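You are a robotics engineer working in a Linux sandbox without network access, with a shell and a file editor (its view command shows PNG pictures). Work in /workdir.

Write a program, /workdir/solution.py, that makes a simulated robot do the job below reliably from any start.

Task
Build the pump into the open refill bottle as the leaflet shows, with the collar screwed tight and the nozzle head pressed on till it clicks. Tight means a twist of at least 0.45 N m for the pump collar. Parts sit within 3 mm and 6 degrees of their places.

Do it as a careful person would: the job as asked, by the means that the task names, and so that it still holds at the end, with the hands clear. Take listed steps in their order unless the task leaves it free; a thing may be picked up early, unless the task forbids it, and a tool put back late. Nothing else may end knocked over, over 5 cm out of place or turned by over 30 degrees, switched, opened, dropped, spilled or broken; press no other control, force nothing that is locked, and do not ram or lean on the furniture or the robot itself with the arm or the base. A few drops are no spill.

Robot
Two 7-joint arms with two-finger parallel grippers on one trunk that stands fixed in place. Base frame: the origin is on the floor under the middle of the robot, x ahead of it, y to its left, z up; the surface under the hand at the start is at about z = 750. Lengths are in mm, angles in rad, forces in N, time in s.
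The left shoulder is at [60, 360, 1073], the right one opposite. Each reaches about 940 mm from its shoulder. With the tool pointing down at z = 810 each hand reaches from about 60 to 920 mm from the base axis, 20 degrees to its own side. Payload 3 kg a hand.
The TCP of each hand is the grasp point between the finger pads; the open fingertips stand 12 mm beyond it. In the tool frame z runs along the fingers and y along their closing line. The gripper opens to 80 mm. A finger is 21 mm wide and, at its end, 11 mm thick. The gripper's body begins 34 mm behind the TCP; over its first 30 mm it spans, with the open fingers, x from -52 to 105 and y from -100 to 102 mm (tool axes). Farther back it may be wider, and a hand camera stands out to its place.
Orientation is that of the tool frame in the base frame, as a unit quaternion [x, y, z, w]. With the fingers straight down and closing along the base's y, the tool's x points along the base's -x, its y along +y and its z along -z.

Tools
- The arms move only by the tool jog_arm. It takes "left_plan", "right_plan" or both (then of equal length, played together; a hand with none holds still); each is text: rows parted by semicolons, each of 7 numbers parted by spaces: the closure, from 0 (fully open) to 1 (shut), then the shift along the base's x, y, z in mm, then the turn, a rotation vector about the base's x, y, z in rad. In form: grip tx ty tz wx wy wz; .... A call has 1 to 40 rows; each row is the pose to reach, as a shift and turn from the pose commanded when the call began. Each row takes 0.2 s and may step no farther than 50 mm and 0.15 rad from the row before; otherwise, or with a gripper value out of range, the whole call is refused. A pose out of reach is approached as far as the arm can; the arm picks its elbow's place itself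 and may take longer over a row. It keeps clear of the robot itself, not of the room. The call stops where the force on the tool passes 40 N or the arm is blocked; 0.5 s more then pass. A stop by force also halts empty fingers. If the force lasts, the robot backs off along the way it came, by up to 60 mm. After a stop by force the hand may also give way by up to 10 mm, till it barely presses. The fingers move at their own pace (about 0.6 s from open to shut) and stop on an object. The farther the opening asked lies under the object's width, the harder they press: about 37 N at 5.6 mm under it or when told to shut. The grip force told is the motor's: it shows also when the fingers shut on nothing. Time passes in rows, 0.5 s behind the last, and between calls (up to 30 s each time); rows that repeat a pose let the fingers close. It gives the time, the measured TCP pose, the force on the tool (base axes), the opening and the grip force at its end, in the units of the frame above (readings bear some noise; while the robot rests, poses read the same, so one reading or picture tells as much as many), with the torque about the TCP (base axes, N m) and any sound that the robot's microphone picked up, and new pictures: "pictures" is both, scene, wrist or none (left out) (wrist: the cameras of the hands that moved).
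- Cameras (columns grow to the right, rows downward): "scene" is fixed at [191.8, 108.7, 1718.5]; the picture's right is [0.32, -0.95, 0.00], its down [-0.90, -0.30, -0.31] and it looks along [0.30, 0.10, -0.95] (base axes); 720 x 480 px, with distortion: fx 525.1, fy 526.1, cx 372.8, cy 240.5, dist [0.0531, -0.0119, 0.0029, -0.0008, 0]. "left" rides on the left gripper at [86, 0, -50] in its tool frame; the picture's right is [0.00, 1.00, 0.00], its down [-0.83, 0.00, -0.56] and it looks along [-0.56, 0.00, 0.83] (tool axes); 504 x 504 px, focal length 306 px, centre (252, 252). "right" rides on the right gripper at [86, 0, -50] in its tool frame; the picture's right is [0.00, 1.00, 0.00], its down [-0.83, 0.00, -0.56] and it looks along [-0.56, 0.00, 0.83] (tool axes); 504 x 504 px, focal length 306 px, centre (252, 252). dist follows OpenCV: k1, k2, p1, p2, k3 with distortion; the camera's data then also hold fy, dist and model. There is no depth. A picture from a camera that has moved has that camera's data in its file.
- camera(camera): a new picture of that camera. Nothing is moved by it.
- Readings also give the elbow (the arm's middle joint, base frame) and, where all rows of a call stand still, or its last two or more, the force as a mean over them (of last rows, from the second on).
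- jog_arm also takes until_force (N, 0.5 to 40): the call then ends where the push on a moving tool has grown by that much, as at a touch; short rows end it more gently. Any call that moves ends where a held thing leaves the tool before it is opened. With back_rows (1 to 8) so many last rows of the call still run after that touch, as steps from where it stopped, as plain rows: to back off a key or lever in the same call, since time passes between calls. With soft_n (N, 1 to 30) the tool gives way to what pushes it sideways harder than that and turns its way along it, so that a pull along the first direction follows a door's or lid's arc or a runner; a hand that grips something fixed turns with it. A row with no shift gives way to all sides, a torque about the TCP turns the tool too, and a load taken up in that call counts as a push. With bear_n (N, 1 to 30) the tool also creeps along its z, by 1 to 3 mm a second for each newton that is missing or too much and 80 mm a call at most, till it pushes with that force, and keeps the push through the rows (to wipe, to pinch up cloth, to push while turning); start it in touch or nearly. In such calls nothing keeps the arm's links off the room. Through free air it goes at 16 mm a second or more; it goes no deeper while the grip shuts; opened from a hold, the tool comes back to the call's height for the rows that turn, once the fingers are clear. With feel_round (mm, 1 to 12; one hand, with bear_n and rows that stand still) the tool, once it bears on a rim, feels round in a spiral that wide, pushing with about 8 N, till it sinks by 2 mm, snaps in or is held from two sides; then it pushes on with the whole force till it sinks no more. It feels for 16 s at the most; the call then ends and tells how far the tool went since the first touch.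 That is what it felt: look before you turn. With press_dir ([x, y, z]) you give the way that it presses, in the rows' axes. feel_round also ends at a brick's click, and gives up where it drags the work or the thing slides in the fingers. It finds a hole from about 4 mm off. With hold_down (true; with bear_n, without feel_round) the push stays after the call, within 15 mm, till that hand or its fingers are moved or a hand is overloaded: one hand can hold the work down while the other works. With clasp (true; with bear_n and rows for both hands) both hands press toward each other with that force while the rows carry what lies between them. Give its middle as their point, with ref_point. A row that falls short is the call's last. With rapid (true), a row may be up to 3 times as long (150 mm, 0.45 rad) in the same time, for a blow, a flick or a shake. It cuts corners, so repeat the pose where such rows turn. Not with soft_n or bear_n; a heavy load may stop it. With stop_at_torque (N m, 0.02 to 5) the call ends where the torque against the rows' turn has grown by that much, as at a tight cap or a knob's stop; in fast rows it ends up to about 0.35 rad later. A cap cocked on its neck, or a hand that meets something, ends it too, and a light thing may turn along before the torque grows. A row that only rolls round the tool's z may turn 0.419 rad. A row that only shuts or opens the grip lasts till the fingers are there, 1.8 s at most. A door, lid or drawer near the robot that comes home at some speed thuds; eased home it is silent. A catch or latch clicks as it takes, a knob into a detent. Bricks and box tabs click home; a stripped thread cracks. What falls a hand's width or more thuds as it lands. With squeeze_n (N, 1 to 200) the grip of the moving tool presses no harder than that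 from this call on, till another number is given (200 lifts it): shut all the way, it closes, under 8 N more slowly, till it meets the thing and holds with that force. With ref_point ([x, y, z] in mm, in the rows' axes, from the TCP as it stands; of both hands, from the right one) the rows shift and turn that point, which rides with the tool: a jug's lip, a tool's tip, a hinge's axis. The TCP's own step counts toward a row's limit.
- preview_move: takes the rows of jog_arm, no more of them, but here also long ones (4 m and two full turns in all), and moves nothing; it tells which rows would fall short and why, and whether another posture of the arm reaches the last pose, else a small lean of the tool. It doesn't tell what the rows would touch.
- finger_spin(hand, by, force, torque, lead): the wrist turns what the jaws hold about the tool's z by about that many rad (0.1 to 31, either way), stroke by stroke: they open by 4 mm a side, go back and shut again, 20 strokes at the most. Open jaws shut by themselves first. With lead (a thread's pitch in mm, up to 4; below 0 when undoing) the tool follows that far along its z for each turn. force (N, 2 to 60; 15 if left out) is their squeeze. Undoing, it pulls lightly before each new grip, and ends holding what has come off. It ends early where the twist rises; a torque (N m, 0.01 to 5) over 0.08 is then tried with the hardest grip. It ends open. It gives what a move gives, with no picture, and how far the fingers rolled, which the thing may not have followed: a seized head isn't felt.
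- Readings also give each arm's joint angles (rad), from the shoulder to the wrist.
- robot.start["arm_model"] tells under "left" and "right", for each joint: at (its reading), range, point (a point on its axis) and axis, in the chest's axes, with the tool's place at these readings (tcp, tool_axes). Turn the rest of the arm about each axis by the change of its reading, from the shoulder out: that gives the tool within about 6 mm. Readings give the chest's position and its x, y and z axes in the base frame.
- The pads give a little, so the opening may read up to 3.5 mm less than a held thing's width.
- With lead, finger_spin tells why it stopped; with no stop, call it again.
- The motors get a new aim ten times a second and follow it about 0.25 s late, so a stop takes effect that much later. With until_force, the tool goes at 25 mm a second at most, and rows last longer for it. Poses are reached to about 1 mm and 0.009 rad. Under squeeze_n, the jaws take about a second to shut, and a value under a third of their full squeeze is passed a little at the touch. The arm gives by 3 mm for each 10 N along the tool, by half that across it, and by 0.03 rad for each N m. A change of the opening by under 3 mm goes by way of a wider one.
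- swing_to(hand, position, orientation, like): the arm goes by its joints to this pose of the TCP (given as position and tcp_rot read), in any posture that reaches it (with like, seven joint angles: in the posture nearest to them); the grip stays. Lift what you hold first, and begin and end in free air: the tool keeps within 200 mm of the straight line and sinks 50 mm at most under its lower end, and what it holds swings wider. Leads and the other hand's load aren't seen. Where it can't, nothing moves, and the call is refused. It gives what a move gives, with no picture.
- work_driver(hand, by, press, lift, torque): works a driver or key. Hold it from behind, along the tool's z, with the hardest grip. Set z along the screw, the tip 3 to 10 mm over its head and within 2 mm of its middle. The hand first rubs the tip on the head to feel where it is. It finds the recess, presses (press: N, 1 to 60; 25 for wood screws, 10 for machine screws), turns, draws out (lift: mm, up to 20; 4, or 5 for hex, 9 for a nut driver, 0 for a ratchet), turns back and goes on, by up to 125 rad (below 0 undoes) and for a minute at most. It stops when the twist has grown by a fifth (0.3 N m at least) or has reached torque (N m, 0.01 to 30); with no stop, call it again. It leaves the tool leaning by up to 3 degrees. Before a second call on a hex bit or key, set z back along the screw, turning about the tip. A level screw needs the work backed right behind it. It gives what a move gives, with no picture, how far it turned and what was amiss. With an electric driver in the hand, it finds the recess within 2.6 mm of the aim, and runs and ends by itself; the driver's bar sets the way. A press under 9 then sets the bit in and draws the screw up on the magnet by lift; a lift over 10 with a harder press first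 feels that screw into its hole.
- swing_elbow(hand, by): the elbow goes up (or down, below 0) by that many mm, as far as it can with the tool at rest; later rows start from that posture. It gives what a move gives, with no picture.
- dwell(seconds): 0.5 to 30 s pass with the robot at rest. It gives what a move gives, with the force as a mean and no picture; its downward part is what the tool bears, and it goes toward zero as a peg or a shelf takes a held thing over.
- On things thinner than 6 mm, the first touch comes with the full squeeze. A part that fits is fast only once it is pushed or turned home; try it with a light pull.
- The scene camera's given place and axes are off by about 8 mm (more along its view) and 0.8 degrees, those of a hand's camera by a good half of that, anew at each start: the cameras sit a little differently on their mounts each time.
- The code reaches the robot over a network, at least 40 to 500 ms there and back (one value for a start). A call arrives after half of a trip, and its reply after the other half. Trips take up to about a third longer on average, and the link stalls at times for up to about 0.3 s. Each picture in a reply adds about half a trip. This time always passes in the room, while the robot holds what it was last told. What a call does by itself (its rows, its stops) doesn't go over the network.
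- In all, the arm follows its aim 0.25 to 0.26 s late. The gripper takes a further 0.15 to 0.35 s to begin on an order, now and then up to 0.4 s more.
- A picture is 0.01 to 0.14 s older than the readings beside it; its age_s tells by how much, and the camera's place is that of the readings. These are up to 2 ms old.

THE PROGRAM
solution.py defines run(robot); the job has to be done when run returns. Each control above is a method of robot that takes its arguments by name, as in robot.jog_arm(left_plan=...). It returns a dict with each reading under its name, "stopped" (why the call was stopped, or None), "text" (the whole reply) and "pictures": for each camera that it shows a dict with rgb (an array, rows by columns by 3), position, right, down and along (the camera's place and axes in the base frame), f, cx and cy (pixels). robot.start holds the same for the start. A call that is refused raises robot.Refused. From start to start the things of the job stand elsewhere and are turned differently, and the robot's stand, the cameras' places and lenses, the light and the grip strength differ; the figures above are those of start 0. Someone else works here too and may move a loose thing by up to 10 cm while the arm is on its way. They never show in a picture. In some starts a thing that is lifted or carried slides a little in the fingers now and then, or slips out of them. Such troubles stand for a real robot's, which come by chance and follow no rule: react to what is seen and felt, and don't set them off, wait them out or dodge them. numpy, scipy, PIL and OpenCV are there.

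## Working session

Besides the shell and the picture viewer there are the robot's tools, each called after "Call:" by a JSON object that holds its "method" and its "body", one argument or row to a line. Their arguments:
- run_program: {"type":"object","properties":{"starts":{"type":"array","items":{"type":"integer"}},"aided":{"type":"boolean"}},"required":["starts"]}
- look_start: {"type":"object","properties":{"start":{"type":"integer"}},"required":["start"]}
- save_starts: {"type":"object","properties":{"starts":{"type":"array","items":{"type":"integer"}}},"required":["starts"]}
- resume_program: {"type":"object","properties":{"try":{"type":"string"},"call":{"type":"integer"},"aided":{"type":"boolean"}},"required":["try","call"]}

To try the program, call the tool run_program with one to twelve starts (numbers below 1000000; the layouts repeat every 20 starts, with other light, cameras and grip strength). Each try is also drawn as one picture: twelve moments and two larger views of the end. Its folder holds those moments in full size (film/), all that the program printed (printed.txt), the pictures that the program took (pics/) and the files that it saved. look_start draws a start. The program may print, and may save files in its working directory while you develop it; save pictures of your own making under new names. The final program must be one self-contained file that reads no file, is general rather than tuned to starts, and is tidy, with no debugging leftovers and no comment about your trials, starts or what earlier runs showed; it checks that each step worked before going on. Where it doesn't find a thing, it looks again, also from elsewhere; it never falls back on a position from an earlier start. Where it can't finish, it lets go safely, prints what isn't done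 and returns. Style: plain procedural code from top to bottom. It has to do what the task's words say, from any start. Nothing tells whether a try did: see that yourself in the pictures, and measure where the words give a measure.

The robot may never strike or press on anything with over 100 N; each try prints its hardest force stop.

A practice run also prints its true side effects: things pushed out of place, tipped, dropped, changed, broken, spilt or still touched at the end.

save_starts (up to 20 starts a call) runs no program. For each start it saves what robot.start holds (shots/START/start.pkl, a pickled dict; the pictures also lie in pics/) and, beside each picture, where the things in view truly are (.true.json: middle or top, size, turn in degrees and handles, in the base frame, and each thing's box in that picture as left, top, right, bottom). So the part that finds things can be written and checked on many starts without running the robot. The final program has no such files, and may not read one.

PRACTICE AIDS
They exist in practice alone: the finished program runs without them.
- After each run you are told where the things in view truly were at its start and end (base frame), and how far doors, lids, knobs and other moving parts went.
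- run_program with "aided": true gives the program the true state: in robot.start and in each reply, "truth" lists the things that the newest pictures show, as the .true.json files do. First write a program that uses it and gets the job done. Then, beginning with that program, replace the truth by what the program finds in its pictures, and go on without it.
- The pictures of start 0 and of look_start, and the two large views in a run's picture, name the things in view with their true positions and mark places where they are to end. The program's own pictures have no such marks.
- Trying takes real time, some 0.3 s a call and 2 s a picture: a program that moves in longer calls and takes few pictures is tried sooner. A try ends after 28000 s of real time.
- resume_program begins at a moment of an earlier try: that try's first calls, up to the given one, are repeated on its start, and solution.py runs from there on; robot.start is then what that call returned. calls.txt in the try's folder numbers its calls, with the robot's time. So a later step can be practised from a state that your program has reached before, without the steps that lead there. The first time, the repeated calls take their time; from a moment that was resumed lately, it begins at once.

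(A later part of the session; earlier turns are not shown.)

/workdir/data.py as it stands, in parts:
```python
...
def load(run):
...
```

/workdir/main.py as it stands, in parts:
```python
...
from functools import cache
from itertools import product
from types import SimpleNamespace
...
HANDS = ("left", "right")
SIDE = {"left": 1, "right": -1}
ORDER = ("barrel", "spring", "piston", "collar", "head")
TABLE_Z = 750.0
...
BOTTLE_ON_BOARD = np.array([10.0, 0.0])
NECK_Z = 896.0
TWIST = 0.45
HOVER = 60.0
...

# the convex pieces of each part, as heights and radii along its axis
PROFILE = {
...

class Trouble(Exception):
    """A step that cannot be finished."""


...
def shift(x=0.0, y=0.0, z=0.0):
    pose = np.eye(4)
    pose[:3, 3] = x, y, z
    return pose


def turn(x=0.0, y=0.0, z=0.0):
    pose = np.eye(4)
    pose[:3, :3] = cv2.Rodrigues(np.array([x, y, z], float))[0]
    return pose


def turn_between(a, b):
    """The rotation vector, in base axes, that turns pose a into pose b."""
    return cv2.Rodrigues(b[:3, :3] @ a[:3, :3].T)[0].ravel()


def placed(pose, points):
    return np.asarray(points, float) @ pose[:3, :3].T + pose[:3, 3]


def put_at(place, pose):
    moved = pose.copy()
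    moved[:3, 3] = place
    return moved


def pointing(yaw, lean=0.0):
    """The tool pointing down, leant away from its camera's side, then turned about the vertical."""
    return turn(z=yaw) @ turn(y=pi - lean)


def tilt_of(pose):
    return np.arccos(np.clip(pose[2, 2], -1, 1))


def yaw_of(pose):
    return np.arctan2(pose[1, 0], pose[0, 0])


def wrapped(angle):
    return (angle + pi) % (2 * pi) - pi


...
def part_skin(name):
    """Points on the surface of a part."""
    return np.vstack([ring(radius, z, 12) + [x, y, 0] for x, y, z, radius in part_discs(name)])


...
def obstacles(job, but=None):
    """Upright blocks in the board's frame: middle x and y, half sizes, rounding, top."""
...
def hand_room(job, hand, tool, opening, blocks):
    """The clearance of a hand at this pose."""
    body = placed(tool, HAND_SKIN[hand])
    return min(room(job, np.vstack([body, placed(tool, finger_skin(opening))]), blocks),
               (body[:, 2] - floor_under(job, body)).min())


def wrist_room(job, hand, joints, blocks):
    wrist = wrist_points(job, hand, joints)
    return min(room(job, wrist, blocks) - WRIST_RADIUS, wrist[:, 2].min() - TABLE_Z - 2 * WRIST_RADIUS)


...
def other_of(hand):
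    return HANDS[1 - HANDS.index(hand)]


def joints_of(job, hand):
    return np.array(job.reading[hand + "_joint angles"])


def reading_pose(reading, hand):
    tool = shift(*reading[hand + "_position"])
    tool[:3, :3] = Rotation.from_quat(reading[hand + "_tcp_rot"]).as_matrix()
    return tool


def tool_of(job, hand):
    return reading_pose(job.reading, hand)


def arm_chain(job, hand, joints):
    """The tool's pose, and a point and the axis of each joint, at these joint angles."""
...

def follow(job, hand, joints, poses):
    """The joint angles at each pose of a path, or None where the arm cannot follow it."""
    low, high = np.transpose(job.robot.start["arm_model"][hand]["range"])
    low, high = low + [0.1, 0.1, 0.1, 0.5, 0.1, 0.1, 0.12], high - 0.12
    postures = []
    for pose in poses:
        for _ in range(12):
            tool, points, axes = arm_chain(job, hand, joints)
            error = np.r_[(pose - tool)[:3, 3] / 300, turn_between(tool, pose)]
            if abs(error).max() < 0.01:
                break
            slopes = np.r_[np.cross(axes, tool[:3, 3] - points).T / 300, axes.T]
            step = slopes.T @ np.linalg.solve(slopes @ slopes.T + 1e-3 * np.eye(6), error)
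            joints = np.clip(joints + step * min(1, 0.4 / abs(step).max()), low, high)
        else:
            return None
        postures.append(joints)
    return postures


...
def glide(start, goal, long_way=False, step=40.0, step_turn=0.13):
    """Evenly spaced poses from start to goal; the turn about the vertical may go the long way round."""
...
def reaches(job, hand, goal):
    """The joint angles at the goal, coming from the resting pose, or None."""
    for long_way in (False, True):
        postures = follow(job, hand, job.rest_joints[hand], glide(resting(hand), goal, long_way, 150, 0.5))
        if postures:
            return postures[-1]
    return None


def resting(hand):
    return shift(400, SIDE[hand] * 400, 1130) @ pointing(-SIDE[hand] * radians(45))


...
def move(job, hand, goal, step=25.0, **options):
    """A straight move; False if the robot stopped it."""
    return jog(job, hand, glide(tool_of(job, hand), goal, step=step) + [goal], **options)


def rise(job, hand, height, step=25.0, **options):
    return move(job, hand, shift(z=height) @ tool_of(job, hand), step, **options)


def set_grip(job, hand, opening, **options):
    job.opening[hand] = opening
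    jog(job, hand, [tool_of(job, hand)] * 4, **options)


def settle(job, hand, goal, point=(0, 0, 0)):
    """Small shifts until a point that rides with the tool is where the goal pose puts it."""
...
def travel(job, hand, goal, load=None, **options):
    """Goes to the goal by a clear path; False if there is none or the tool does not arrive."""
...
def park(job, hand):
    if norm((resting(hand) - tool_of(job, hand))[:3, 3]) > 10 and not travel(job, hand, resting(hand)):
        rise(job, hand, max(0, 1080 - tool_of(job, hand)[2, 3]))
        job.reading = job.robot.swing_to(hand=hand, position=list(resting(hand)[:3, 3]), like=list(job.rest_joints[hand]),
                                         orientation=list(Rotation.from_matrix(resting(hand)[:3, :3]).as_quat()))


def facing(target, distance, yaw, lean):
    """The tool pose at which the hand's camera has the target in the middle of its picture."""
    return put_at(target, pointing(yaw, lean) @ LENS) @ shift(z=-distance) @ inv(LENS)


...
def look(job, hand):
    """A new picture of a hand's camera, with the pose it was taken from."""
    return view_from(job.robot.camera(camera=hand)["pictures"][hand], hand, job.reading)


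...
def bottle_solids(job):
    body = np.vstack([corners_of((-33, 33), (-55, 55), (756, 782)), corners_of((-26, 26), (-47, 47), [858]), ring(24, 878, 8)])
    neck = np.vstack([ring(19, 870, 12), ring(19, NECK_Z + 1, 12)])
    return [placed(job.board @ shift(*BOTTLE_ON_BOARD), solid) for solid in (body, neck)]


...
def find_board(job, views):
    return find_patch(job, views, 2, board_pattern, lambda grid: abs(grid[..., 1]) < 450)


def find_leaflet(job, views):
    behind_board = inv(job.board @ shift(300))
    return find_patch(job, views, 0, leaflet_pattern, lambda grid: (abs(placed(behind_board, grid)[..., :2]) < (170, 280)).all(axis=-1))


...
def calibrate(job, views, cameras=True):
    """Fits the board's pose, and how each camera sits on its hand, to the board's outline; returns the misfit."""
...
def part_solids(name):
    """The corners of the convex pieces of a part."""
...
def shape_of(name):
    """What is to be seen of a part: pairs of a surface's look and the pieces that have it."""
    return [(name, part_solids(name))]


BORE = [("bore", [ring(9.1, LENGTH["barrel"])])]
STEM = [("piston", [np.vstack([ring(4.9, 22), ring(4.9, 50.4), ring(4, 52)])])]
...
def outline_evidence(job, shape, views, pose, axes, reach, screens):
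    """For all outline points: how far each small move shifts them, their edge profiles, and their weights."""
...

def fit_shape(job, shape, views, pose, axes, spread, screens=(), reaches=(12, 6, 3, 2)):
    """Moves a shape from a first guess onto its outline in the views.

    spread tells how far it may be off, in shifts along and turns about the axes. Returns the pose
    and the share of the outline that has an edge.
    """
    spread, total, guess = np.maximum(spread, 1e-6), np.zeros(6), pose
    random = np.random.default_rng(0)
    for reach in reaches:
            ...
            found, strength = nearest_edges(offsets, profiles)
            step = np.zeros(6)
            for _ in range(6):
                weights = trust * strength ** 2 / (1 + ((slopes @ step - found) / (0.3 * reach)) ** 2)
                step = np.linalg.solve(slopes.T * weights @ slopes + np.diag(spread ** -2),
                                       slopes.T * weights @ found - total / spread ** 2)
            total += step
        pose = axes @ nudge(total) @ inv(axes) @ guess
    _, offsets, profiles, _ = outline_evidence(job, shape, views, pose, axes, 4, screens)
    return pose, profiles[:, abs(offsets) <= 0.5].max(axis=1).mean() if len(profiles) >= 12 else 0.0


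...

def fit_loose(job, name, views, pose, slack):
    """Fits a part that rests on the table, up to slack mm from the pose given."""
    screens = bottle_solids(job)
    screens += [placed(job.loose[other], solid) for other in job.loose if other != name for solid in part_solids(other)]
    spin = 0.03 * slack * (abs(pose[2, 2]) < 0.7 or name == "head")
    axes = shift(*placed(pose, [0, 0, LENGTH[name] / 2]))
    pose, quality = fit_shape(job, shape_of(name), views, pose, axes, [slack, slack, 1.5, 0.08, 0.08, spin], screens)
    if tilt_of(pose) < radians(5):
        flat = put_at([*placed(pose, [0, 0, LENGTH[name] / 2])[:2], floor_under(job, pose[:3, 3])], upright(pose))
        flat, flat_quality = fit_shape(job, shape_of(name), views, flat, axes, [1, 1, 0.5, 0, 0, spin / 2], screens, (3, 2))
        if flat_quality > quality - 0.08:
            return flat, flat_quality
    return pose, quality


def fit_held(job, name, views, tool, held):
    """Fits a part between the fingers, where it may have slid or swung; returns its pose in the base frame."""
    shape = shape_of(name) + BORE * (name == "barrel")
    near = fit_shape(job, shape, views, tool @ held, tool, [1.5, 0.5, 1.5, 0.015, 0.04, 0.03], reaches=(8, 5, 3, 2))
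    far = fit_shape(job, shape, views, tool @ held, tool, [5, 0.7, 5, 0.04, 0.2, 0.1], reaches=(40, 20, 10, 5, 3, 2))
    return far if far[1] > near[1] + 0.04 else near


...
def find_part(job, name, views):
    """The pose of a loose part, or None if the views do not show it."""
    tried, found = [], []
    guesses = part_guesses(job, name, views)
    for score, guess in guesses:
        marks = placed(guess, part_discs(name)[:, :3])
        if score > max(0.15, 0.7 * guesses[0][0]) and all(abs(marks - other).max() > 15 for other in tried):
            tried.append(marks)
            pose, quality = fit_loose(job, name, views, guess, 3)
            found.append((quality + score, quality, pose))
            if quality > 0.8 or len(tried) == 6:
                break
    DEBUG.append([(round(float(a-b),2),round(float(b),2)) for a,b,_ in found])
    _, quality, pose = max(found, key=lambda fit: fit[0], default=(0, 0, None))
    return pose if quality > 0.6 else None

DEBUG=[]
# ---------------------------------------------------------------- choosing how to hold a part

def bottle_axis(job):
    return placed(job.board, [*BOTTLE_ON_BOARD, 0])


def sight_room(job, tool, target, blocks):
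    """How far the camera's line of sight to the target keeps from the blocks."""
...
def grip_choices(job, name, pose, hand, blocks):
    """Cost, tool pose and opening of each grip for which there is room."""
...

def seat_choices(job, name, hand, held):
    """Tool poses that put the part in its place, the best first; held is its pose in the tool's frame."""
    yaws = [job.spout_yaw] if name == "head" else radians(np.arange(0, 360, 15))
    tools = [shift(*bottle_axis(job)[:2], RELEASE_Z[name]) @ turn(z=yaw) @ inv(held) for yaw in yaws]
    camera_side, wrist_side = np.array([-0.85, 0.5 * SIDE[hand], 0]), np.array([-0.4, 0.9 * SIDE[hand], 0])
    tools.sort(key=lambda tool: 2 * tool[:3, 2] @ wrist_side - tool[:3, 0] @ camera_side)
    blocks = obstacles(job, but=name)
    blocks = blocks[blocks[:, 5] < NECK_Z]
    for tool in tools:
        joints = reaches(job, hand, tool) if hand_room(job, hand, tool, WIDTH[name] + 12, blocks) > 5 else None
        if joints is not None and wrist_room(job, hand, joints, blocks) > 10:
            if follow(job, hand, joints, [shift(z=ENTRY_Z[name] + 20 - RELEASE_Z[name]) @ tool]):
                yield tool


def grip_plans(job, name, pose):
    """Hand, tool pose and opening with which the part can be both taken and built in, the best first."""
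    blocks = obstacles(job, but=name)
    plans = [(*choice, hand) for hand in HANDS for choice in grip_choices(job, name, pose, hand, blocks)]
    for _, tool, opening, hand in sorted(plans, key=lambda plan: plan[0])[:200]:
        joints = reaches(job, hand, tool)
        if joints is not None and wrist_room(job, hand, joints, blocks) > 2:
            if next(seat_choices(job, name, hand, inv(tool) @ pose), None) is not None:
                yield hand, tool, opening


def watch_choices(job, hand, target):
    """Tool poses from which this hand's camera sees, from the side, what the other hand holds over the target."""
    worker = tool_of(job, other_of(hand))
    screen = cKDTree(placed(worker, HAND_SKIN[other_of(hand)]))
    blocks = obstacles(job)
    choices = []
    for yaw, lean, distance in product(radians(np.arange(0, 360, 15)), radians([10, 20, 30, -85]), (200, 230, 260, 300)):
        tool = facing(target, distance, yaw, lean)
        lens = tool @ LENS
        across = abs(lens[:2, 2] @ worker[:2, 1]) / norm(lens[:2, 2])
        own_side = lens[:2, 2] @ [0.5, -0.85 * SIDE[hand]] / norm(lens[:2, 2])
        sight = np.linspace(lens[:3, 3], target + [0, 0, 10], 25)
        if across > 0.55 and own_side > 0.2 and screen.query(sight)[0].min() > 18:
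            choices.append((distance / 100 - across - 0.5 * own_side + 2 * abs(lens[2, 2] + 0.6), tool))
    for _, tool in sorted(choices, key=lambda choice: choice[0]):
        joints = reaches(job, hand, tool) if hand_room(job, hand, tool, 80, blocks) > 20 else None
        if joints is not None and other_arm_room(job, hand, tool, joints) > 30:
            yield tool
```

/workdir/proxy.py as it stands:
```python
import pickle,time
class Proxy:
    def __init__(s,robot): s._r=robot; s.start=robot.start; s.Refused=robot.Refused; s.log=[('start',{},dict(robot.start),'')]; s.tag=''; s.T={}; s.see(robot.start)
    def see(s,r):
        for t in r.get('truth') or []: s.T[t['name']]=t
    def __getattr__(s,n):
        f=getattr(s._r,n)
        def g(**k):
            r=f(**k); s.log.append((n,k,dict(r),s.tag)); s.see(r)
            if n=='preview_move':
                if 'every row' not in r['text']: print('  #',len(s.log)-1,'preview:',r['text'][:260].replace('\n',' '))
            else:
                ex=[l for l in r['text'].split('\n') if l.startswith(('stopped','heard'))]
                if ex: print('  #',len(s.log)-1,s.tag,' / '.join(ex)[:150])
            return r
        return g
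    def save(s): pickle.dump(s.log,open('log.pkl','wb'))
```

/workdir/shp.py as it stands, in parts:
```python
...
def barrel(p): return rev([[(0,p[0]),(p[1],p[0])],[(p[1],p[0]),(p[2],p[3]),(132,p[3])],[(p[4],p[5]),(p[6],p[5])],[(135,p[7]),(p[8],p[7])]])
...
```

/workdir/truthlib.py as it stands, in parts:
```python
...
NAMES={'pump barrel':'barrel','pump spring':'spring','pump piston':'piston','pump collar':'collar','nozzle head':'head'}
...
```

```bash
cd /workdir; python - <<'E'
import pickle,glob
for run in sorted(glob.glob('runs/01[34]_*')):
    L=pickle.load(open(run+'/log.pkl','rb'))
    for n,k,r,tag in L:
        if n=='finger_spin':
            h=k['hand']; ls=[l for l in r['text'].split('\n') if not l.startswith(('left','right','chest','time')) and l]
            print(run[-2:],h[0],r[h+'_position'][2],r[h+'_grip_width'],r['stopped'],' / '.join(ls)[:230])
print(list(r.keys()))
n,k,r,tag=[x for x in L if x[0]=='finger_spin'][-1]; print(list(r.keys()))
E
```

```text
21 l 924.0 43.1 None fingers rolled: 5.934 / strokes: 8
21 l 925.1 43.3 the twist at the wrist rose to the torque asked for fingers rolled: 5.358 / strokes: 6 / stopped: the twist at the wrist rose to the torque asked for
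20 r 922.0 42.6 None fingers rolled: 7.994 / strokes: 4
20 r 921.2 42.7 the twist at the wrist rose to the torque asked for fingers rolled: 1.85 / strokes: 4 / stopped: the twist at the wrist rose to the torque asked for
23 l 920.7 42.3 None fingers rolled: 7.994 / strokes: 4
23 l 919.5 42.5 the twist at the wrist rose to the torque asked for fingers rolled: 1.222 / strokes: 3 / stopped: the twist at the wrist rose to the torque asked for
25 r 921.2 44.5 None fingers rolled: 7.994 / strokes: 4
25 r 919.9 44.1 the twist at the wrist rose to the torque asked for fingers rolled: 1.99 / strokes: 4 / stopped: the twist at the wrist rose to the torque asked for
27 l 920.6 44.2 None fingers rolled: 7.994 / strokes: 4
27 l 919.9 44.1 the twist at the wrist rose to the torque asked for fingers rolled: 1.798 / strokes: 4 / stopped: the twist at the wrist rose to the torque asked for
28 r 927.6 42.7 None fingers rolled: 7.994 / strokes: 4
28 r 924.3 43.4 None fingers rolled: 7.994 / strokes: 4
28 r 924.3 43.4 the twist at the wrist rose to the torque asked for fingers rolled: 2.374 / strokes: 4 / stopped: the twist at the wrist rose to the torque asked for
29 r 921.4 27.7 the grip shut on nothing fingers rolled: 4.712 / strokes: 3 / stopped: the grip shut on nothing
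29 r 918.1 42.5 None fingers rolled: 7.994 / strokes: 4
29 r 918.7 42.9 the twist at the wrist rose to the torque asked for fingers rolled: 1.536 / strokes: 4 / stopped: the twist at the wrist rose to the torque asked for
32 r 928.8 44.1 None fingers rolled: 7.994 / strokes: 4
32 r 924.5 44.1 None fingers rolled: 7.994 / strokes: 4
32 r 924.3 43.8 the twist at the wrist rose to the torque asked for fingers rolled: 1.815 / strokes: 5 / stopped: the twist at the wrist rose to the torque asked for
33 r 922.5 28.4 the grip shut on nothing fingers rolled: 2.094 / strokes: 2 / stopped: the grip shut on nothing
33 r 918.0 44.4 None fingers rolled: 7.994 / strokes: 4
33 r 918.0 43.9 the twist at the wrist rose to the torque asked for fingers rolled: 1.536 / strokes: 3 / stopped: the twist at the wrist rose to the torque asked for
34 l 921.2 44.3 None fingers rolled: 7.994 / strokes: 4
34 l 920.8 43.9 the twist at the wrist rose to the torque asked for fingers rolled: 1.815 / strokes: 5 / stopped: the twist at the wrist rose to the torque asked for
36 r 923.2 53.6 None fingers rolled: 7.994 / strokes: 5
36 r 921.4 42.7 the twist at the wrist rose to the torque asked for fingers rolled: 3.7 / strokes: 4 / stopped: the twist at the wrist rose to the torque asked for
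38 l 926.3 44.1 None fingers rolled: 7.994 / strokes: 4
38 l 923.1 44.1 the twist at the wrist rose to the torque asked for fingers rolled: 4.189 / strokes: 4 / stopped: the twist at the wrist rose to the torque asked for
['stopped', 'text', 'time_s', 'left_position', 'left_tcp_rot', 'left_contact_force', 'left_mean force', 'left_moment', 'left_grip_width', 'left_grasp_force', 'left_joint angles', 'left_elbow', 'right_position', 'right_tcp_rot', 'right_contact_force', 'right_mean force', 'right_moment', 'right_grip_width', 'right_grasp_force', 'right_joint angles', 'right_elbow', "right joints allow a turn about the tool's z of", 'chest position', 'chest axes', 'truth', 'pictures']
['stopped', 'text', 'time_s', 'left_position', 'left_tcp_rot', 'left_contact_force', 'left_mean force', 'left_moment', 'left_grip_width', 'left_grasp_force', 'left_joint angles', 'left_elbow', 'right_position', 'right_tcp_rot', 'right_contact_force', 'right_mean force', 'right_moment', 'right_grip_width', 'right_grasp_force', 'right_joint angles', 'right_elbow', 'chest position', 'chest axes', 'fingers rolled', 'strokes', 'truth', 'pictures']
```

```bash
cd /workdir; python - <<'E'
def sub(f,a,b):
    s=open(f).read(); assert a in s,(f,a); open(f,'w').write(s.replace(a,b))
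s=open('src/10_head.py').read()
i=s.index('TWIST = 0.45'); j=s.index('# the convex pieces')
s=s[:i]+'''SPOUT_ON_BOARD = radians(-91.5)
TWIST = 0.6
HOVER = 60.0
LEAFLET_WIDTH = 420.0
WRIST_RADIUS = 66.0

# along a part's axis: its length, where it is gripped, and the place that has to meet its opening
LENGTH = {"barrel": 150.0, "spring": 40.0, "piston": 52.0, "collar": 36.0, "head": 22.5}
GRIP_AT = {"barrel": 149.5, "spring": 38.0, "piston": 42.0, "collar": 33.0, "head": 22.0}
GUIDE_AT = {"barrel": 125.0, "spring": 0.0, "piston": 0.0, "collar": 33.0, "head": 0.0}
WIDTH = {"barrel": 22.0, "spring": 14.5, "piston": 9.6, "collar": 28.7, "head": 29.5}
SQUEEZE = {"barrel": 40, "spring": 25, "piston": 30, "collar": 35, "head": 40}
MOST_TILT = {"barrel": 0.03, "spring": 0.05, "piston": 0.035, "collar": 0.06, "head": 0.045}

# heights of a part's foot: looked at over the bottle, about to engage, deep enough to be let go, pushed for, at home
VIEW_Z = {"barrel": 920.0, "spring": 940.0, "piston": 940.0, "collar": 990.0, "head": 984.0}
ENGAGE_Z = {"barrel": 816.0, "spring": 919.0, "piston": 919.0, "collar": 921.0, "head": 957.0}
RELEASE_Z = {"barrel": 771.0, "spring": 900.0, "piston": 904.0, "collar": 902.0, "head": 944.0}
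PUSH_Z = {"barrel": 758.0, "spring": 891.0, "piston": 896.0, "collar": 884.0, "head": 928.0}
SEAT_Z = {"barrel": 764.0, "spring": 860.0, "piston": 900.0, "collar": 882.0, "head": 940.5}

'''+s[j:]
s=s.replace('from itertools import product','from itertools import islice, product')
s=s.replace('''

class Trouble''','''# places to look from, for the left hand: aim on the board, distance, yaw and lean in degrees
WIDE_LOOKS = [(0, 110, 450, 0, -20), (60, 110, 400, -15, -10), (0, 30, 390, -90, -5), (0, 40, 400, -170, -20), (0, 40, 360, 45, 0)]
NEAR_LOOKS = [(x, y, 340, yaw, -15) for x, y in ((-120, 270), (130, 270), (130, 50), (-120, 50)) for yaw in (20, -60)]


class Trouble''')
open('src/10_head.py','w').write(s)

sub('src/20_geometry.py','''def follow(job, hand, joints, poses):''','''def follow(job, hand, joints, poses, spare=0.0):''')
sub('src/20_geometry.py','''low + [0.1, 0.1, 0.1, 0.5, 0.1, 0.1, 0.12], high - 0.12''','''low + [0.1, 0.1, 0.1, 0.5, 0.1, 0.1, 0.12] + spare, high - 0.12 - spare''')
sub('src/20_geometry.py','glide(resting(hand), goal, long_way, 150, 0.5))','glide(resting(hand), goal, long_way, 150, 0.5), 0.08)')
sub('src/20_geometry.py','''def resting(hand):''','''def can_go_on(job, hand, goal, blocks):
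    """Whether the arm, as it stands, can take the tool straight to the goal with its wrist clear."""
    postures = follow(job, hand, joints_of(job, hand), glide(tool_of(job, hand), goal))
    return bool(postures) and wrist_room(job, hand, postures[-1], blocks) > 0


def resting(hand):''')
sub('src/20_geometry.py','''def tool_of(job, hand):
    return reading_pose(job.reading, hand)


''','')
sub('src/20_geometry.py','''def reading_pose(reading, hand):
    tool = shift(*reading[hand + "_position"])
    tool[:3, :3] = Rotation.from_quat(reading[hand + "_tcp_rot"]).as_matrix()
    return tool
''','''def reading_pose(reading, hand):
    tool = shift(*reading[hand + "_position"])
    tool[:3, :3] = Rotation.from_quat(reading[hand + "_tcp_rot"]).as_matrix()
    return tool


def tool_of(job, hand):
    return reading_pose(job.reading, hand)
''')

sub('src/45_parts.py','''    _, offsets, profiles, _ = outline_evidence(job, shape, views, pose, axes, 4, screens)
    return pose, profiles[:, abs(offsets) <= 0.5].max(axis=1).mean() if len(profiles) >= 12 else 0.0
''','''    return pose, edge_share(job, shape, views, pose, screens)
''')
sub('src/45_parts.py','''def fit_shape(''','''def edge_share(job, shape, views, pose, screens):
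    """The share of the shape's outline at which the views have an edge."""
    _, offsets, profiles, _ = outline_evidence(job, shape, views, pose, pose, 4, screens)
    return profiles[:, abs(offsets) <= 0.5].max(axis=1).mean() if len(profiles) >= 12 else 0.0


def fit_shape(''')
sub('src/45_parts.py','''def fit_loose(job, name, views, pose, slack):
    """Fits a part that rests on the table, up to slack mm from the pose given."""
    screens = bottle_solids(job)
    screens += [placed(job.loose[other], solid) for other in job.loose if other != name for solid in part_solids(other)]
''','''def screens_of(job, name):
    """The things that may hide a loose part."""
    others = [placed(pose, solid) for other, pose in job.loose.items() if other != name for solid in part_solids(other)]
    return bottle_solids(job) + others


def fit_loose(job, name, views, pose, slack):
    """Fits a part that rests on the table, up to slack mm from the pose given."""
    screens = screens_of(job, name)
''')
sub('src/47_search.py','''        if score > max(0.15, 0.7 * guesses[0][0]) and all(abs(marks - other).max() > 15 for other in tried):
''','''        taken = any(norm((guess - other)[:2, 3]) < 20 for other in job.loose.values() if name == "head")
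        if score > max(0.15, 0.7 * guesses[0][0]) and not taken and all(abs(marks - other).max() > 15 for other in tried):
''')
sub('src/47_search.py','''    DEBUG.append([(round(float(a-b),2),round(float(b),2)) for a,b,_ in found])
''','')
sub('src/47_search.py','''
DEBUG=[]
''','''

''')
s=open('src/50_plan.py').read()
i=s.index('def seat_choices'); j=s.index('def watch_choices')
s=s[:i]+'''def seat_choices(job, name, hand, held):
    """Tool poses that put the part in its place, the best first; held is its pose in the tool's frame."""
    yaws = [yaw_of(job.board) + SPOUT_ON_BOARD] if name == "head" else radians(np.arange(0, 360, 15))
    tools = [shift(*job.axis, max(PUSH_Z[name], SEAT_Z[name])) @ turn(z=yaw) @ inv(held) for yaw in yaws]
    camera_side, wrist_side = np.array([-0.85, 0.5 * SIDE[hand], 0]), np.array([-0.4, 0.9 * SIDE[hand], 0])
    tools.sort(key=lambda tool: 2 * tool[:3, 2] @ wrist_side - tool[:3, 0] @ camera_side)
    blocks = below_neck(obstacles(job, but=name))
    for tool in tools:
        if hand_room(job, hand, tool, WIDTH[name] + 12, blocks) > 5:
            yield tool


def below_neck(blocks):
    return blocks[blocks[:, 5] < NECK_Z]


def over_seat(name, seat):
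    return shift(z=VIEW_Z[name] - max(PUSH_Z[name], SEAT_Z[name])) @ seat


def can_seat(job, name, hand, held):
    for seat in seat_choices(job, name, hand, held):
        joints = reaches(job, hand, seat)
        if joints is not None and wrist_room(job, hand, joints, obstacles(job, but=name)) > 10:
            if follow(job, hand, joints, [over_seat(name, seat)], 0.08):
                return True
    return False


def grip_plans(job, name, pose):
    """Hand, tool pose and opening with which the part can be both taken and built in, the best first."""
    blocks = obstacles(job, but=name)
    plans = [(*choice, hand) for hand in HANDS for choice in grip_choices(job, name, pose, hand, blocks)]
    for _, tool, opening, hand in sorted(plans, key=lambda plan: plan[0]):
        if any(hand == bad_hand and norm(turn_between(tool, bad)) < 0.4 for bad_hand, bad in job.bad_grips):
            continue
        joints = reaches(job, hand, tool)
        if joints is not None and wrist_room(job, hand, joints, blocks) > 8 and can_seat(job, name, hand, inv(tool) @ pose):
            yield hand, tool, opening


'''+s[j:]
s=s.replace('''def bottle_axis(job):
    return placed(job.board, [*BOTTLE_ON_BOARD, 0])


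''','')
open('src/50_plan.py','w').write(s)
E
cat > src/60_task.py <<'E'
# ---------------------------------------------------------------- looking round

def tour(job, hand, poses):
    """Pictures from those of the poses that the hand gets to."""
    return [look(job, hand) for pose in poses if travel(job, hand, pose)]


def locate_board(job):
    """Looks down from high over the table until the board shows."""
    views = []
    for (x, y), hand in product(((520, 110), (600, 0), (450, 260)), HANDS):
        park(job, other_of(hand))
        views += tour(job, hand, [facing([x, SIDE[hand] * y, TABLE_Z], 450, 0, radians(-20))])
        board = find_board(job, views)
        if board is not None:
            job.board, job.leaflet = board, board @ shift(160)
            return
    raise Trouble("the board with the bottle is nowhere to be seen")


def look_round(job, places):
    views = []
    for hand, side in SIDE.items():
        park(job, other_of(hand))
        views += tour(job, hand, [facing(placed(job.board, [x, side * y, TABLE_Z]), distance, side * radians(yaw), radians(lean))
                                  for x, y, distance, yaw, lean in places])
    return views


def survey(job, wanted):
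    """Finds the board, the leaflet and the loose parts anew; looks from more places if the wanted part is missing."""
    for _ in range(3):
        views = look_round(job, WIDE_LOOKS)
        board = find_board(job, views)
        if board is None:
            locate_board(job)
            continue
        job.board = board
        if calibrate(job, views) < 0.4:
            break
    else:
        raise Trouble("the board's edges cannot be made out")
    if not job.built:
        job.axis = placed(job.board, [*BOTTLE_ON_BOARD, 0])[:2]
    leaflet = find_leaflet(job, views)
    job.leaflet = job.board @ shift(160) if leaflet is None else leaflet
    job.loose = {}
    for more_places in ([], NEAR_LOOKS):
        views += look_round(job, more_places) if more_places else []
        for name in ("collar", "head", "piston", "barrel", "spring"):
            pose = None if name in job.built or name in job.loose else find_part(job, name, views)
            if pose is not None:
                job.loose[name] = pose
        if wanted in job.loose:
            return
    raise Trouble(f"the {wanted} is nowhere to be seen")


# ---------------------------------------------------------------- taking a part and putting it back

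def holds(job, hand, name):
    return -3.5 < job.reading[hand + "_grip_width"] - WIDTH[name] < 2


def approach(job, name):
    """Brings a hand over a loose part; returns the hand, the pose and opening of the grip, and two close pictures."""
    for hand, tool, opening in islice(grip_plans(job, name, job.loose[name]), 10):
        park(job, other_of(hand))
        job.opening[hand] = 80
        views = tour(job, hand, [shift(z=2 * HOVER) @ tool @ shift(y=50 * SIDE[hand])])
        if travel(job, hand, shift(z=HOVER) @ tool) and can_go_on(job, hand, tool, obstacles(job, but=name)):
            return hand, tool, opening, views + [look(job, hand)]
        job.bad_grips.append((hand, tool))
    raise Trouble(f"there is no room to grip the {name}")


def take(job, name):
    """Lifts a loose part and notes it in job.hold; False if that did not work."""
    hand, tool, opening, views = approach(job, name)
    before = job.loose.pop(name)
    pose, _ = fit_loose(job, name, views, before, 5)
    if edge_share(job, shape_of(name), views[-1:], pose, screens_of(job, name)) < 0.5:
        return False
    tool = pose @ inv(before) @ tool
    if norm((pose - before)[:3, 3]) > 5 or hand_room(job, hand, tool, opening, obstacles(job)) < 1:
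        job.loose[name] = pose
        return False
    job.opening[hand] = opening
    move(job, hand, shift(z=HOVER - 10) @ tool)
    if move(job, hand, tool, 10, until_force=6):
        settle(job, hand, tool)
        set_grip(job, hand, 0, squeeze_n=SQUEEZE[name])
        held = inv(tool_of(job, hand)) @ pose
        if holds(job, hand, name) and rise(job, hand, HOVER, 15) and holds(job, hand, name):
            job.hold = SimpleNamespace(name=name, hand=hand, held=held, taken_at=tool)
            return True
    else:
        job.bad_grips.append((hand, tool))
    let_go(job, hand, opening)
    return False


def let_go(job, hand, opening):
    job.hold = None
    set_grip(job, hand, opening)
    rise(job, hand, 50)


def still_holds(job):
    """Whether the part is still between the fingers; forgets it if it is not."""
    if job.hold and not holds(job, job.hold.hand, job.hold.name):
        let_go(job, job.hold.hand, 80)
    return job.hold is not None


def put_back(job):
    """Sets the held part down where it was taken from."""
    if still_holds(job):
        hold = job.hold
        park(job, other_of(hold.hand))
        if not travel(job, hold.hand, shift(z=30) @ hold.taken_at, placed(hold.held, part_skin(hold.name))):
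            raise Trouble(f"the {hold.name} cannot be set down")
        move(job, hold.hand, hold.taken_at, 4, until_force=4)
        let_go(job, hold.hand, WIDTH[hold.name] + 12)
        job.bad_grips.append((hold.hand, hold.taken_at))


# ---------------------------------------------------------------- building a part in

def carry(job):
    """Brings the held part upright over the bottle; False if it does not get there."""
    hold = job.hold
    for seat in seat_choices(job, hold.name, hold.hand, hold.held):
        arrived = travel(job, hold.hand, over_seat(hold.name, seat), placed(hold.held, part_skin(hold.name)))
        if not still_holds(job):
            return False
        if arrived and can_go_on(job, hold.hand, seat, obstacles(job)):
            return True
    return False


def find_opening(job, name, views, screens):
    """Notes in job.axis where the barrel's mouth or the piston's stem, which takes this part, is seen."""
    shape, foot = (BORE, SEAT_Z["barrel"]) if name in ("spring", "piston") else (STEM, SEAT_Z["piston"])
    top = np.vstack(shape[0][1])[:, 2].max()
    axes = shift(*job.axis, foot + top)
    pose, quality = fit_shape(job, shape, views, shift(*job.axis, foot), axes, [2, 2, 0.5, 0.01, 0.01, 0], screens, (8, 4, 2))
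    if quality > 0.6:
        job.axis = placed(pose, [0, 0, top])[:2]


def check_hold(job):
    """Measures with both cameras how the part sits in the fingers and where it has to go; False if it is not seen."""
    hold, watcher = job.hold, other_of(job.hold.hand)
    aim = np.r_[job.axis, VIEW_Z[hold.name] + (55 if hold.name == "barrel" else -10)]
    watching = any(travel(job, watcher, pose) for pose in islice(watch_choices(job, watcher, aim), 12))
    views = [look(job, hold.hand)] + ([look(job, watcher)] if watching else [])
    tool = tool_of(job, hold.hand)
    park(job, watcher)
    pose, quality = fit_held(job, hold.name, views, tool, hold.held)
    if quality < 0.5:
        return False
    hold.held = inv(tool) @ pose
    if hold.name != "barrel":
        find_opening(job, hold.name, views, [placed(pose, solid) for solid in part_solids(hold.name)])
    return True


def is_straight(job):
    pose = tool_of(job, job.hold.hand) @ job.hold.held
    turned = abs(wrapped(yaw_of(pose) - yaw_of(job.board) - SPOUT_ON_BOARD)) if job.hold.name == "head" else 0
    return max(tilt_of(pose), turned) < MOST_TILT[job.hold.name]


def lower_in(job, aside):
    """Lowers the held part into its opening, this far aside of where that was seen; True if it went deep enough."""
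    name, hand, held = job.hold.name, job.hold.hand, job.hold.held
    tool, guide = tool_of(job, hand), placed(held, [0, 0, GUIDE_AT[name]])
    tool = shift(*(job.axis + aside - placed(tool, guide)[:2]), -(tool @ held)[2, 3]) @ tool
    move(job, hand, shift(z=VIEW_Z[name]) @ tool, 10)
    if move(job, hand, shift(z=ENGAGE_Z[name]) @ tool, 5, until_force=4):
        settle(job, hand, shift(z=ENGAGE_Z[name]) @ tool, guide)
        rise(job, hand, PUSH_Z[name] - ENGAGE_Z[name], 2 + (name == "barrel"), until_force=24 if name == "head" else 4)
    job.clicked = "snap" in job.reading["text"]
    if (tool_of(job, hand) @ held)[2, 3] < RELEASE_Z[name] or job.clicked:
        return True
    rise(job, hand, VIEW_Z[name] - (tool_of(job, hand) @ held)[2, 3], 10)
    return False


def insert(job):
    """Puts the held part into the bottle and lets go; False if it is lost or does not go in."""
    name, hand = job.hold.name, job.hold.hand
    for aside in ((0, 0), (0, 0), (1, 0), (-1, 0), (0, 1), (0, -1)):
        for _ in range(3):
            if not (carry(job) and check_hold(job) and still_holds(job)):
                return False
            if is_straight(job):
                break
        if lower_in(job, np.array(aside)):
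            let_go(job, hand, WIDTH[name] + 14)
            job.built.append(name)
            return True
        if not still_holds(job):
            return False
    return False


# ---------------------------------------------------------------- fastening and checking

def from_above(job, hand, z, yaw=0.0):
    return shift(*job.axis, z) @ pointing(yaw - SIDE[hand] * radians(30))


def inspect(job, hand, z):
    """A steep and a slanting picture of what is at this height over the bottle."""
    job.opening[hand] = 80
    views = []
    for distance, lean, yaws in ((170, -31, (30, 0, 60, -30)), (190, 12, (70, 40, 10))):
        poses = (facing([*job.axis, z], distance, -SIDE[hand] * radians(yaw), radians(lean)) for yaw in yaws)
        if any(travel(job, hand, pose) for pose in poses):
            views.append(look(job, hand))
    if not views:
        raise Trouble("the top of the bottle cannot be looked at")
    return views


def seen_in_bottle(job, name, hand):
    """The pose in which a part sits in the bottle, or None if it is not there."""
    top = SEAT_Z[name] + LENGTH[name]
    views = inspect(job, hand, top)
    shape = {"barrel": BORE, "piston": STEM}.get(name, shape_of(name))
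    tilt = 0.08 * (name in ("collar", "head"))
    guesses = [shift(*job.axis, SEAT_Z[name] + rise) @ turn(z=yaw_of(job.board) + SPOUT_ON_BOARD) for rise in (0, 6, 12)]
    fits = [fit_shape(job, shape, views, guess, shift(*job.axis, top), [2, 2, 3, tilt, tilt, 0.1 * (name == "head")])
            for guess in guesses]
    pose, quality = max(fits, key=lambda fit: fit[1])
    return pose if quality > 0.6 else None


def spring_in_barrel(job, hand):
    """Whether the spring's top coil shows deep in the barrel."""
    views = inspect(job, hand, SEAT_Z["barrel"] + LENGTH["barrel"])
    return True


def screw_on(job, hand):
    """Turns the collar from above till the twist has risen; False if it does not rise."""
    job.opening[hand] = WIDTH["collar"] + 16
    if not travel(job, hand, from_above(job, hand, 975)) or not move(job, hand, from_above(job, hand, 926), 5, until_force=5):
        rise(job, hand, 50)
        return False
    for call in range(5):
        tool = tool_of(job, hand)
        settle(job, hand, put_at([*job.axis, np.clip(tool[2, 3], 922.5, 926)], tool))
        job.reading = job.robot.finger_spin(hand=hand, by=8, force=30, torque=TWIST, lead=3)
        if "twist" in (job.reading["stopped"] or ""):
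            break
        set_grip(job, hand, WIDTH["collar"] + 16)
    tight = "twist" in (job.reading["stopped"] or "")
    let_go(job, hand, WIDTH["collar"] + 16)
    return tight


def press_home(job, hand, name):
    """Presses on top of a part with shut fingers."""
    top = SEAT_Z[name] + LENGTH[name] + 12
    job.opening[hand] = 0
    if travel(job, hand, from_above(job, hand, top + 35)):
        move(job, hand, from_above(job, hand, top - 12), 2, until_force=30 if name == "head" else 4)
        job.clicked = job.clicked or "snap" in job.reading["text"]
        rise(job, hand, 40)


def finish(job, name, hand):
    """Checks a part that was put in and makes it fast; False if it is not in the bottle."""
    if name == "spring":
        return spring_in_barrel(job, hand)
    fast = name != "collar"
    for _ in range(5):
        pose = seen_in_bottle(job, name, hand)
        if pose is None:
            return False
        job.axis = placed(pose, [0, 0, LENGTH[name] * (0.5 if name == "collar" else 1)])[:2]
        if fast and pose[2, 3] < SEAT_Z[name] + 2.5:
            return True
        if name == "collar":
            fast = screw_on(job, hand)
        else:
            press_home(job, hand, name)
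    raise Trouble(f"the {name} does not go home")


def build_in(job, name):
    job.bad_grips = []
    for _ in range(8):
        if name not in job.loose:
            survey(job, name)
        if take(job, name):
            hand = job.hold.hand
            if not insert(job):
                put_back(job)
            elif finish(job, name, hand):
                return
            else:
                job.built.remove(name)
    raise Trouble(f"the {name} does not get into the bottle")


def new_job(robot):
    job = SimpleNamespace(robot=robot, reading=robot.start, board=shift(5000), leaflet=shift(5000), axis=None, loose={},
                          built=[], hold=None, clicked=False, bad_grips=[], rest_joints={},
                          opening={hand: 80 for hand in HANDS}, mount={hand: np.eye(4) for hand in HANDS})
    for hand in HANDS:
        job.rest_joints[hand] = follow(job, hand, joints_of(job, hand), glide(tool_of(job, hand), resting(hand)))[-1]
    return job


def run(robot):
    job = new_job(robot)
    left_to_do = list(ORDER)
    try:
        locate_board(job)
        while left_to_do:
            build_in(job, left_to_do[0])
            left_to_do.pop(0)
    except (Trouble, robot.Refused) as trouble:
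        print(f"Not done: {', '.join(left_to_do)}; {trouble}")
        put_back(job)
    for hand in HANDS:
        park(job, hand)
E
cat > solution.py <<'E'
import sys; sys.path.insert(0,'/workdir')
import devrun
def run(robot): devrun.run(robot)
E
cat > devrun.py <<'E'
"""Runs main.py with logging; truth (if aided) is only logged."""
import main as M, numpy as np, time, traceback, functools, pickle
from proxy import Proxy
from truthlib import tpose,NAMES
INV={v:k for k,v in NAMES.items()}
np.set_printoptions(precision=1,suppress=True,linewidth=200)
def short(v):
    if isinstance(v,np.ndarray) and v.shape==(4,4): return f'{v[:3,3]} t{np.degrees(M.tilt_of(v)):.1f} y{np.degrees(M.yaw_of(v)):.0f}'
    if isinstance(v,(float,np.floating)): return f'{v:.2f}'
    if isinstance(v,tuple): return ', '.join(short(x) for x in v)
    if isinstance(v,list): return f'[{len(v)}]'
    return str(v)
def run(robot,hook=None):
    t0=time.time(); P=Proxy(robot); out=open('dev.txt','w'); P.out=out; depth=[0]; J=[]; count={}
    def wrap(fn,enter=False):
        f=getattr(M,fn)
        @functools.wraps(f)
        def g(job,*a,**k):
            J[:]=[job]; name=next((x for x in a if isinstance(x,str) and x in M.ORDER),job.hold.name if job.hold else ''); old=P.tag
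            count[fn]=count.get(fn,0)+1
            if enter: P.tag=f'{name} {fn}'; out.write(f'{"  "*depth[0]}> {fn} {name} #{len(P.log)} {job.reading["time_s"]:.0f}s\n'); depth[0]+=1
            try: r=f(job,*a,**k)
            finally: depth[0]-=enter; P.tag=old
            x=''
            if fn in('find_opening','finish'): x=f'axis {job.axis}'
            if fn in('lower_in',): h=job.hold; x=f'foot {(M.tool_of(job,h.hand)@h.held)[:3,3]} clicked {job.clicked}'
            if fn=='take' and job.hold: x=f'{job.hold.hand} w{job.reading[job.hold.hand+"_grip_width"]} f{job.reading[job.hold.hand+"_grasp_force"]}'
            if fn in('find_part','fit_held','seen_in_bottle','spring_in_barrel') and INV[name] in P.T: t=P.T[INV[name]]; x=f'   TRUE {t["centre"]} t{t["tilt"]} y{t["yaw"]} z{t["foot_top_z"][0]}'
            if fn in('fit_held','take','seen_in_bottle','survey'): P.log.append(('job',dict(fn=fn,name=name),dict(board=job.board,mount=dict(job.mount),leaflet=job.leaflet,loose=dict(job.loose),axis=job.axis,built=list(job.built),held=job.hold.held if job.hold else None,result=r),P.tag))
            out.write(f'{"  "*depth[0]}{fn} {name}: {short(r)} {x}\n'); out.flush(); return r
        setattr(M,fn,g)
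    for fn in ('survey','take','put_back','carry','check_hold','lower_in','seen_in_bottle','spring_in_barrel','screw_on','press_home','locate_board'): wrap(fn,True)
    for fn in ('calibrate','find_leaflet','find_part','fit_held','find_opening','finish','is_straight','approach'): wrap(fn)
    if hook: hook(M,P)
    try: M.run(P)
    except Exception: traceback.print_exc(); traceback.print_exc(file=out)
    finally:
        P.save(); out.close()
        print(J[0].built,{k:count.get(k,0) for k in ('survey','take','check_hold','lower_in','screw_on','press_home','put_back')},f'real {time.time()-t0:.0f} cpu {time.process_time():.0f}')
E
python - <<'E'
s=open('/workdir/proxy.py').read()
s=s.replace("print('  #',len(s.log)-1,'preview:',r['text'][:260].replace('\\n',' '))","print('      #',len(s.log)-1,'preview:',r['text'][:160].replace('\\n',' '),file=s.out)").replace("print('  #',len(s.log)-1,s.tag,' / '.join(ex)[:150])","print('      #',len(s.log)-1,n,' / '.join(e[:90] for e in ex),file=s.out)")
open('/workdir/proxy.py','w').write(s)
E
python build.py; python -c "import devrun"; python -m pyflakes main.py 2>&1 | head
```

```text
python3.13: No module named pyflakes
```

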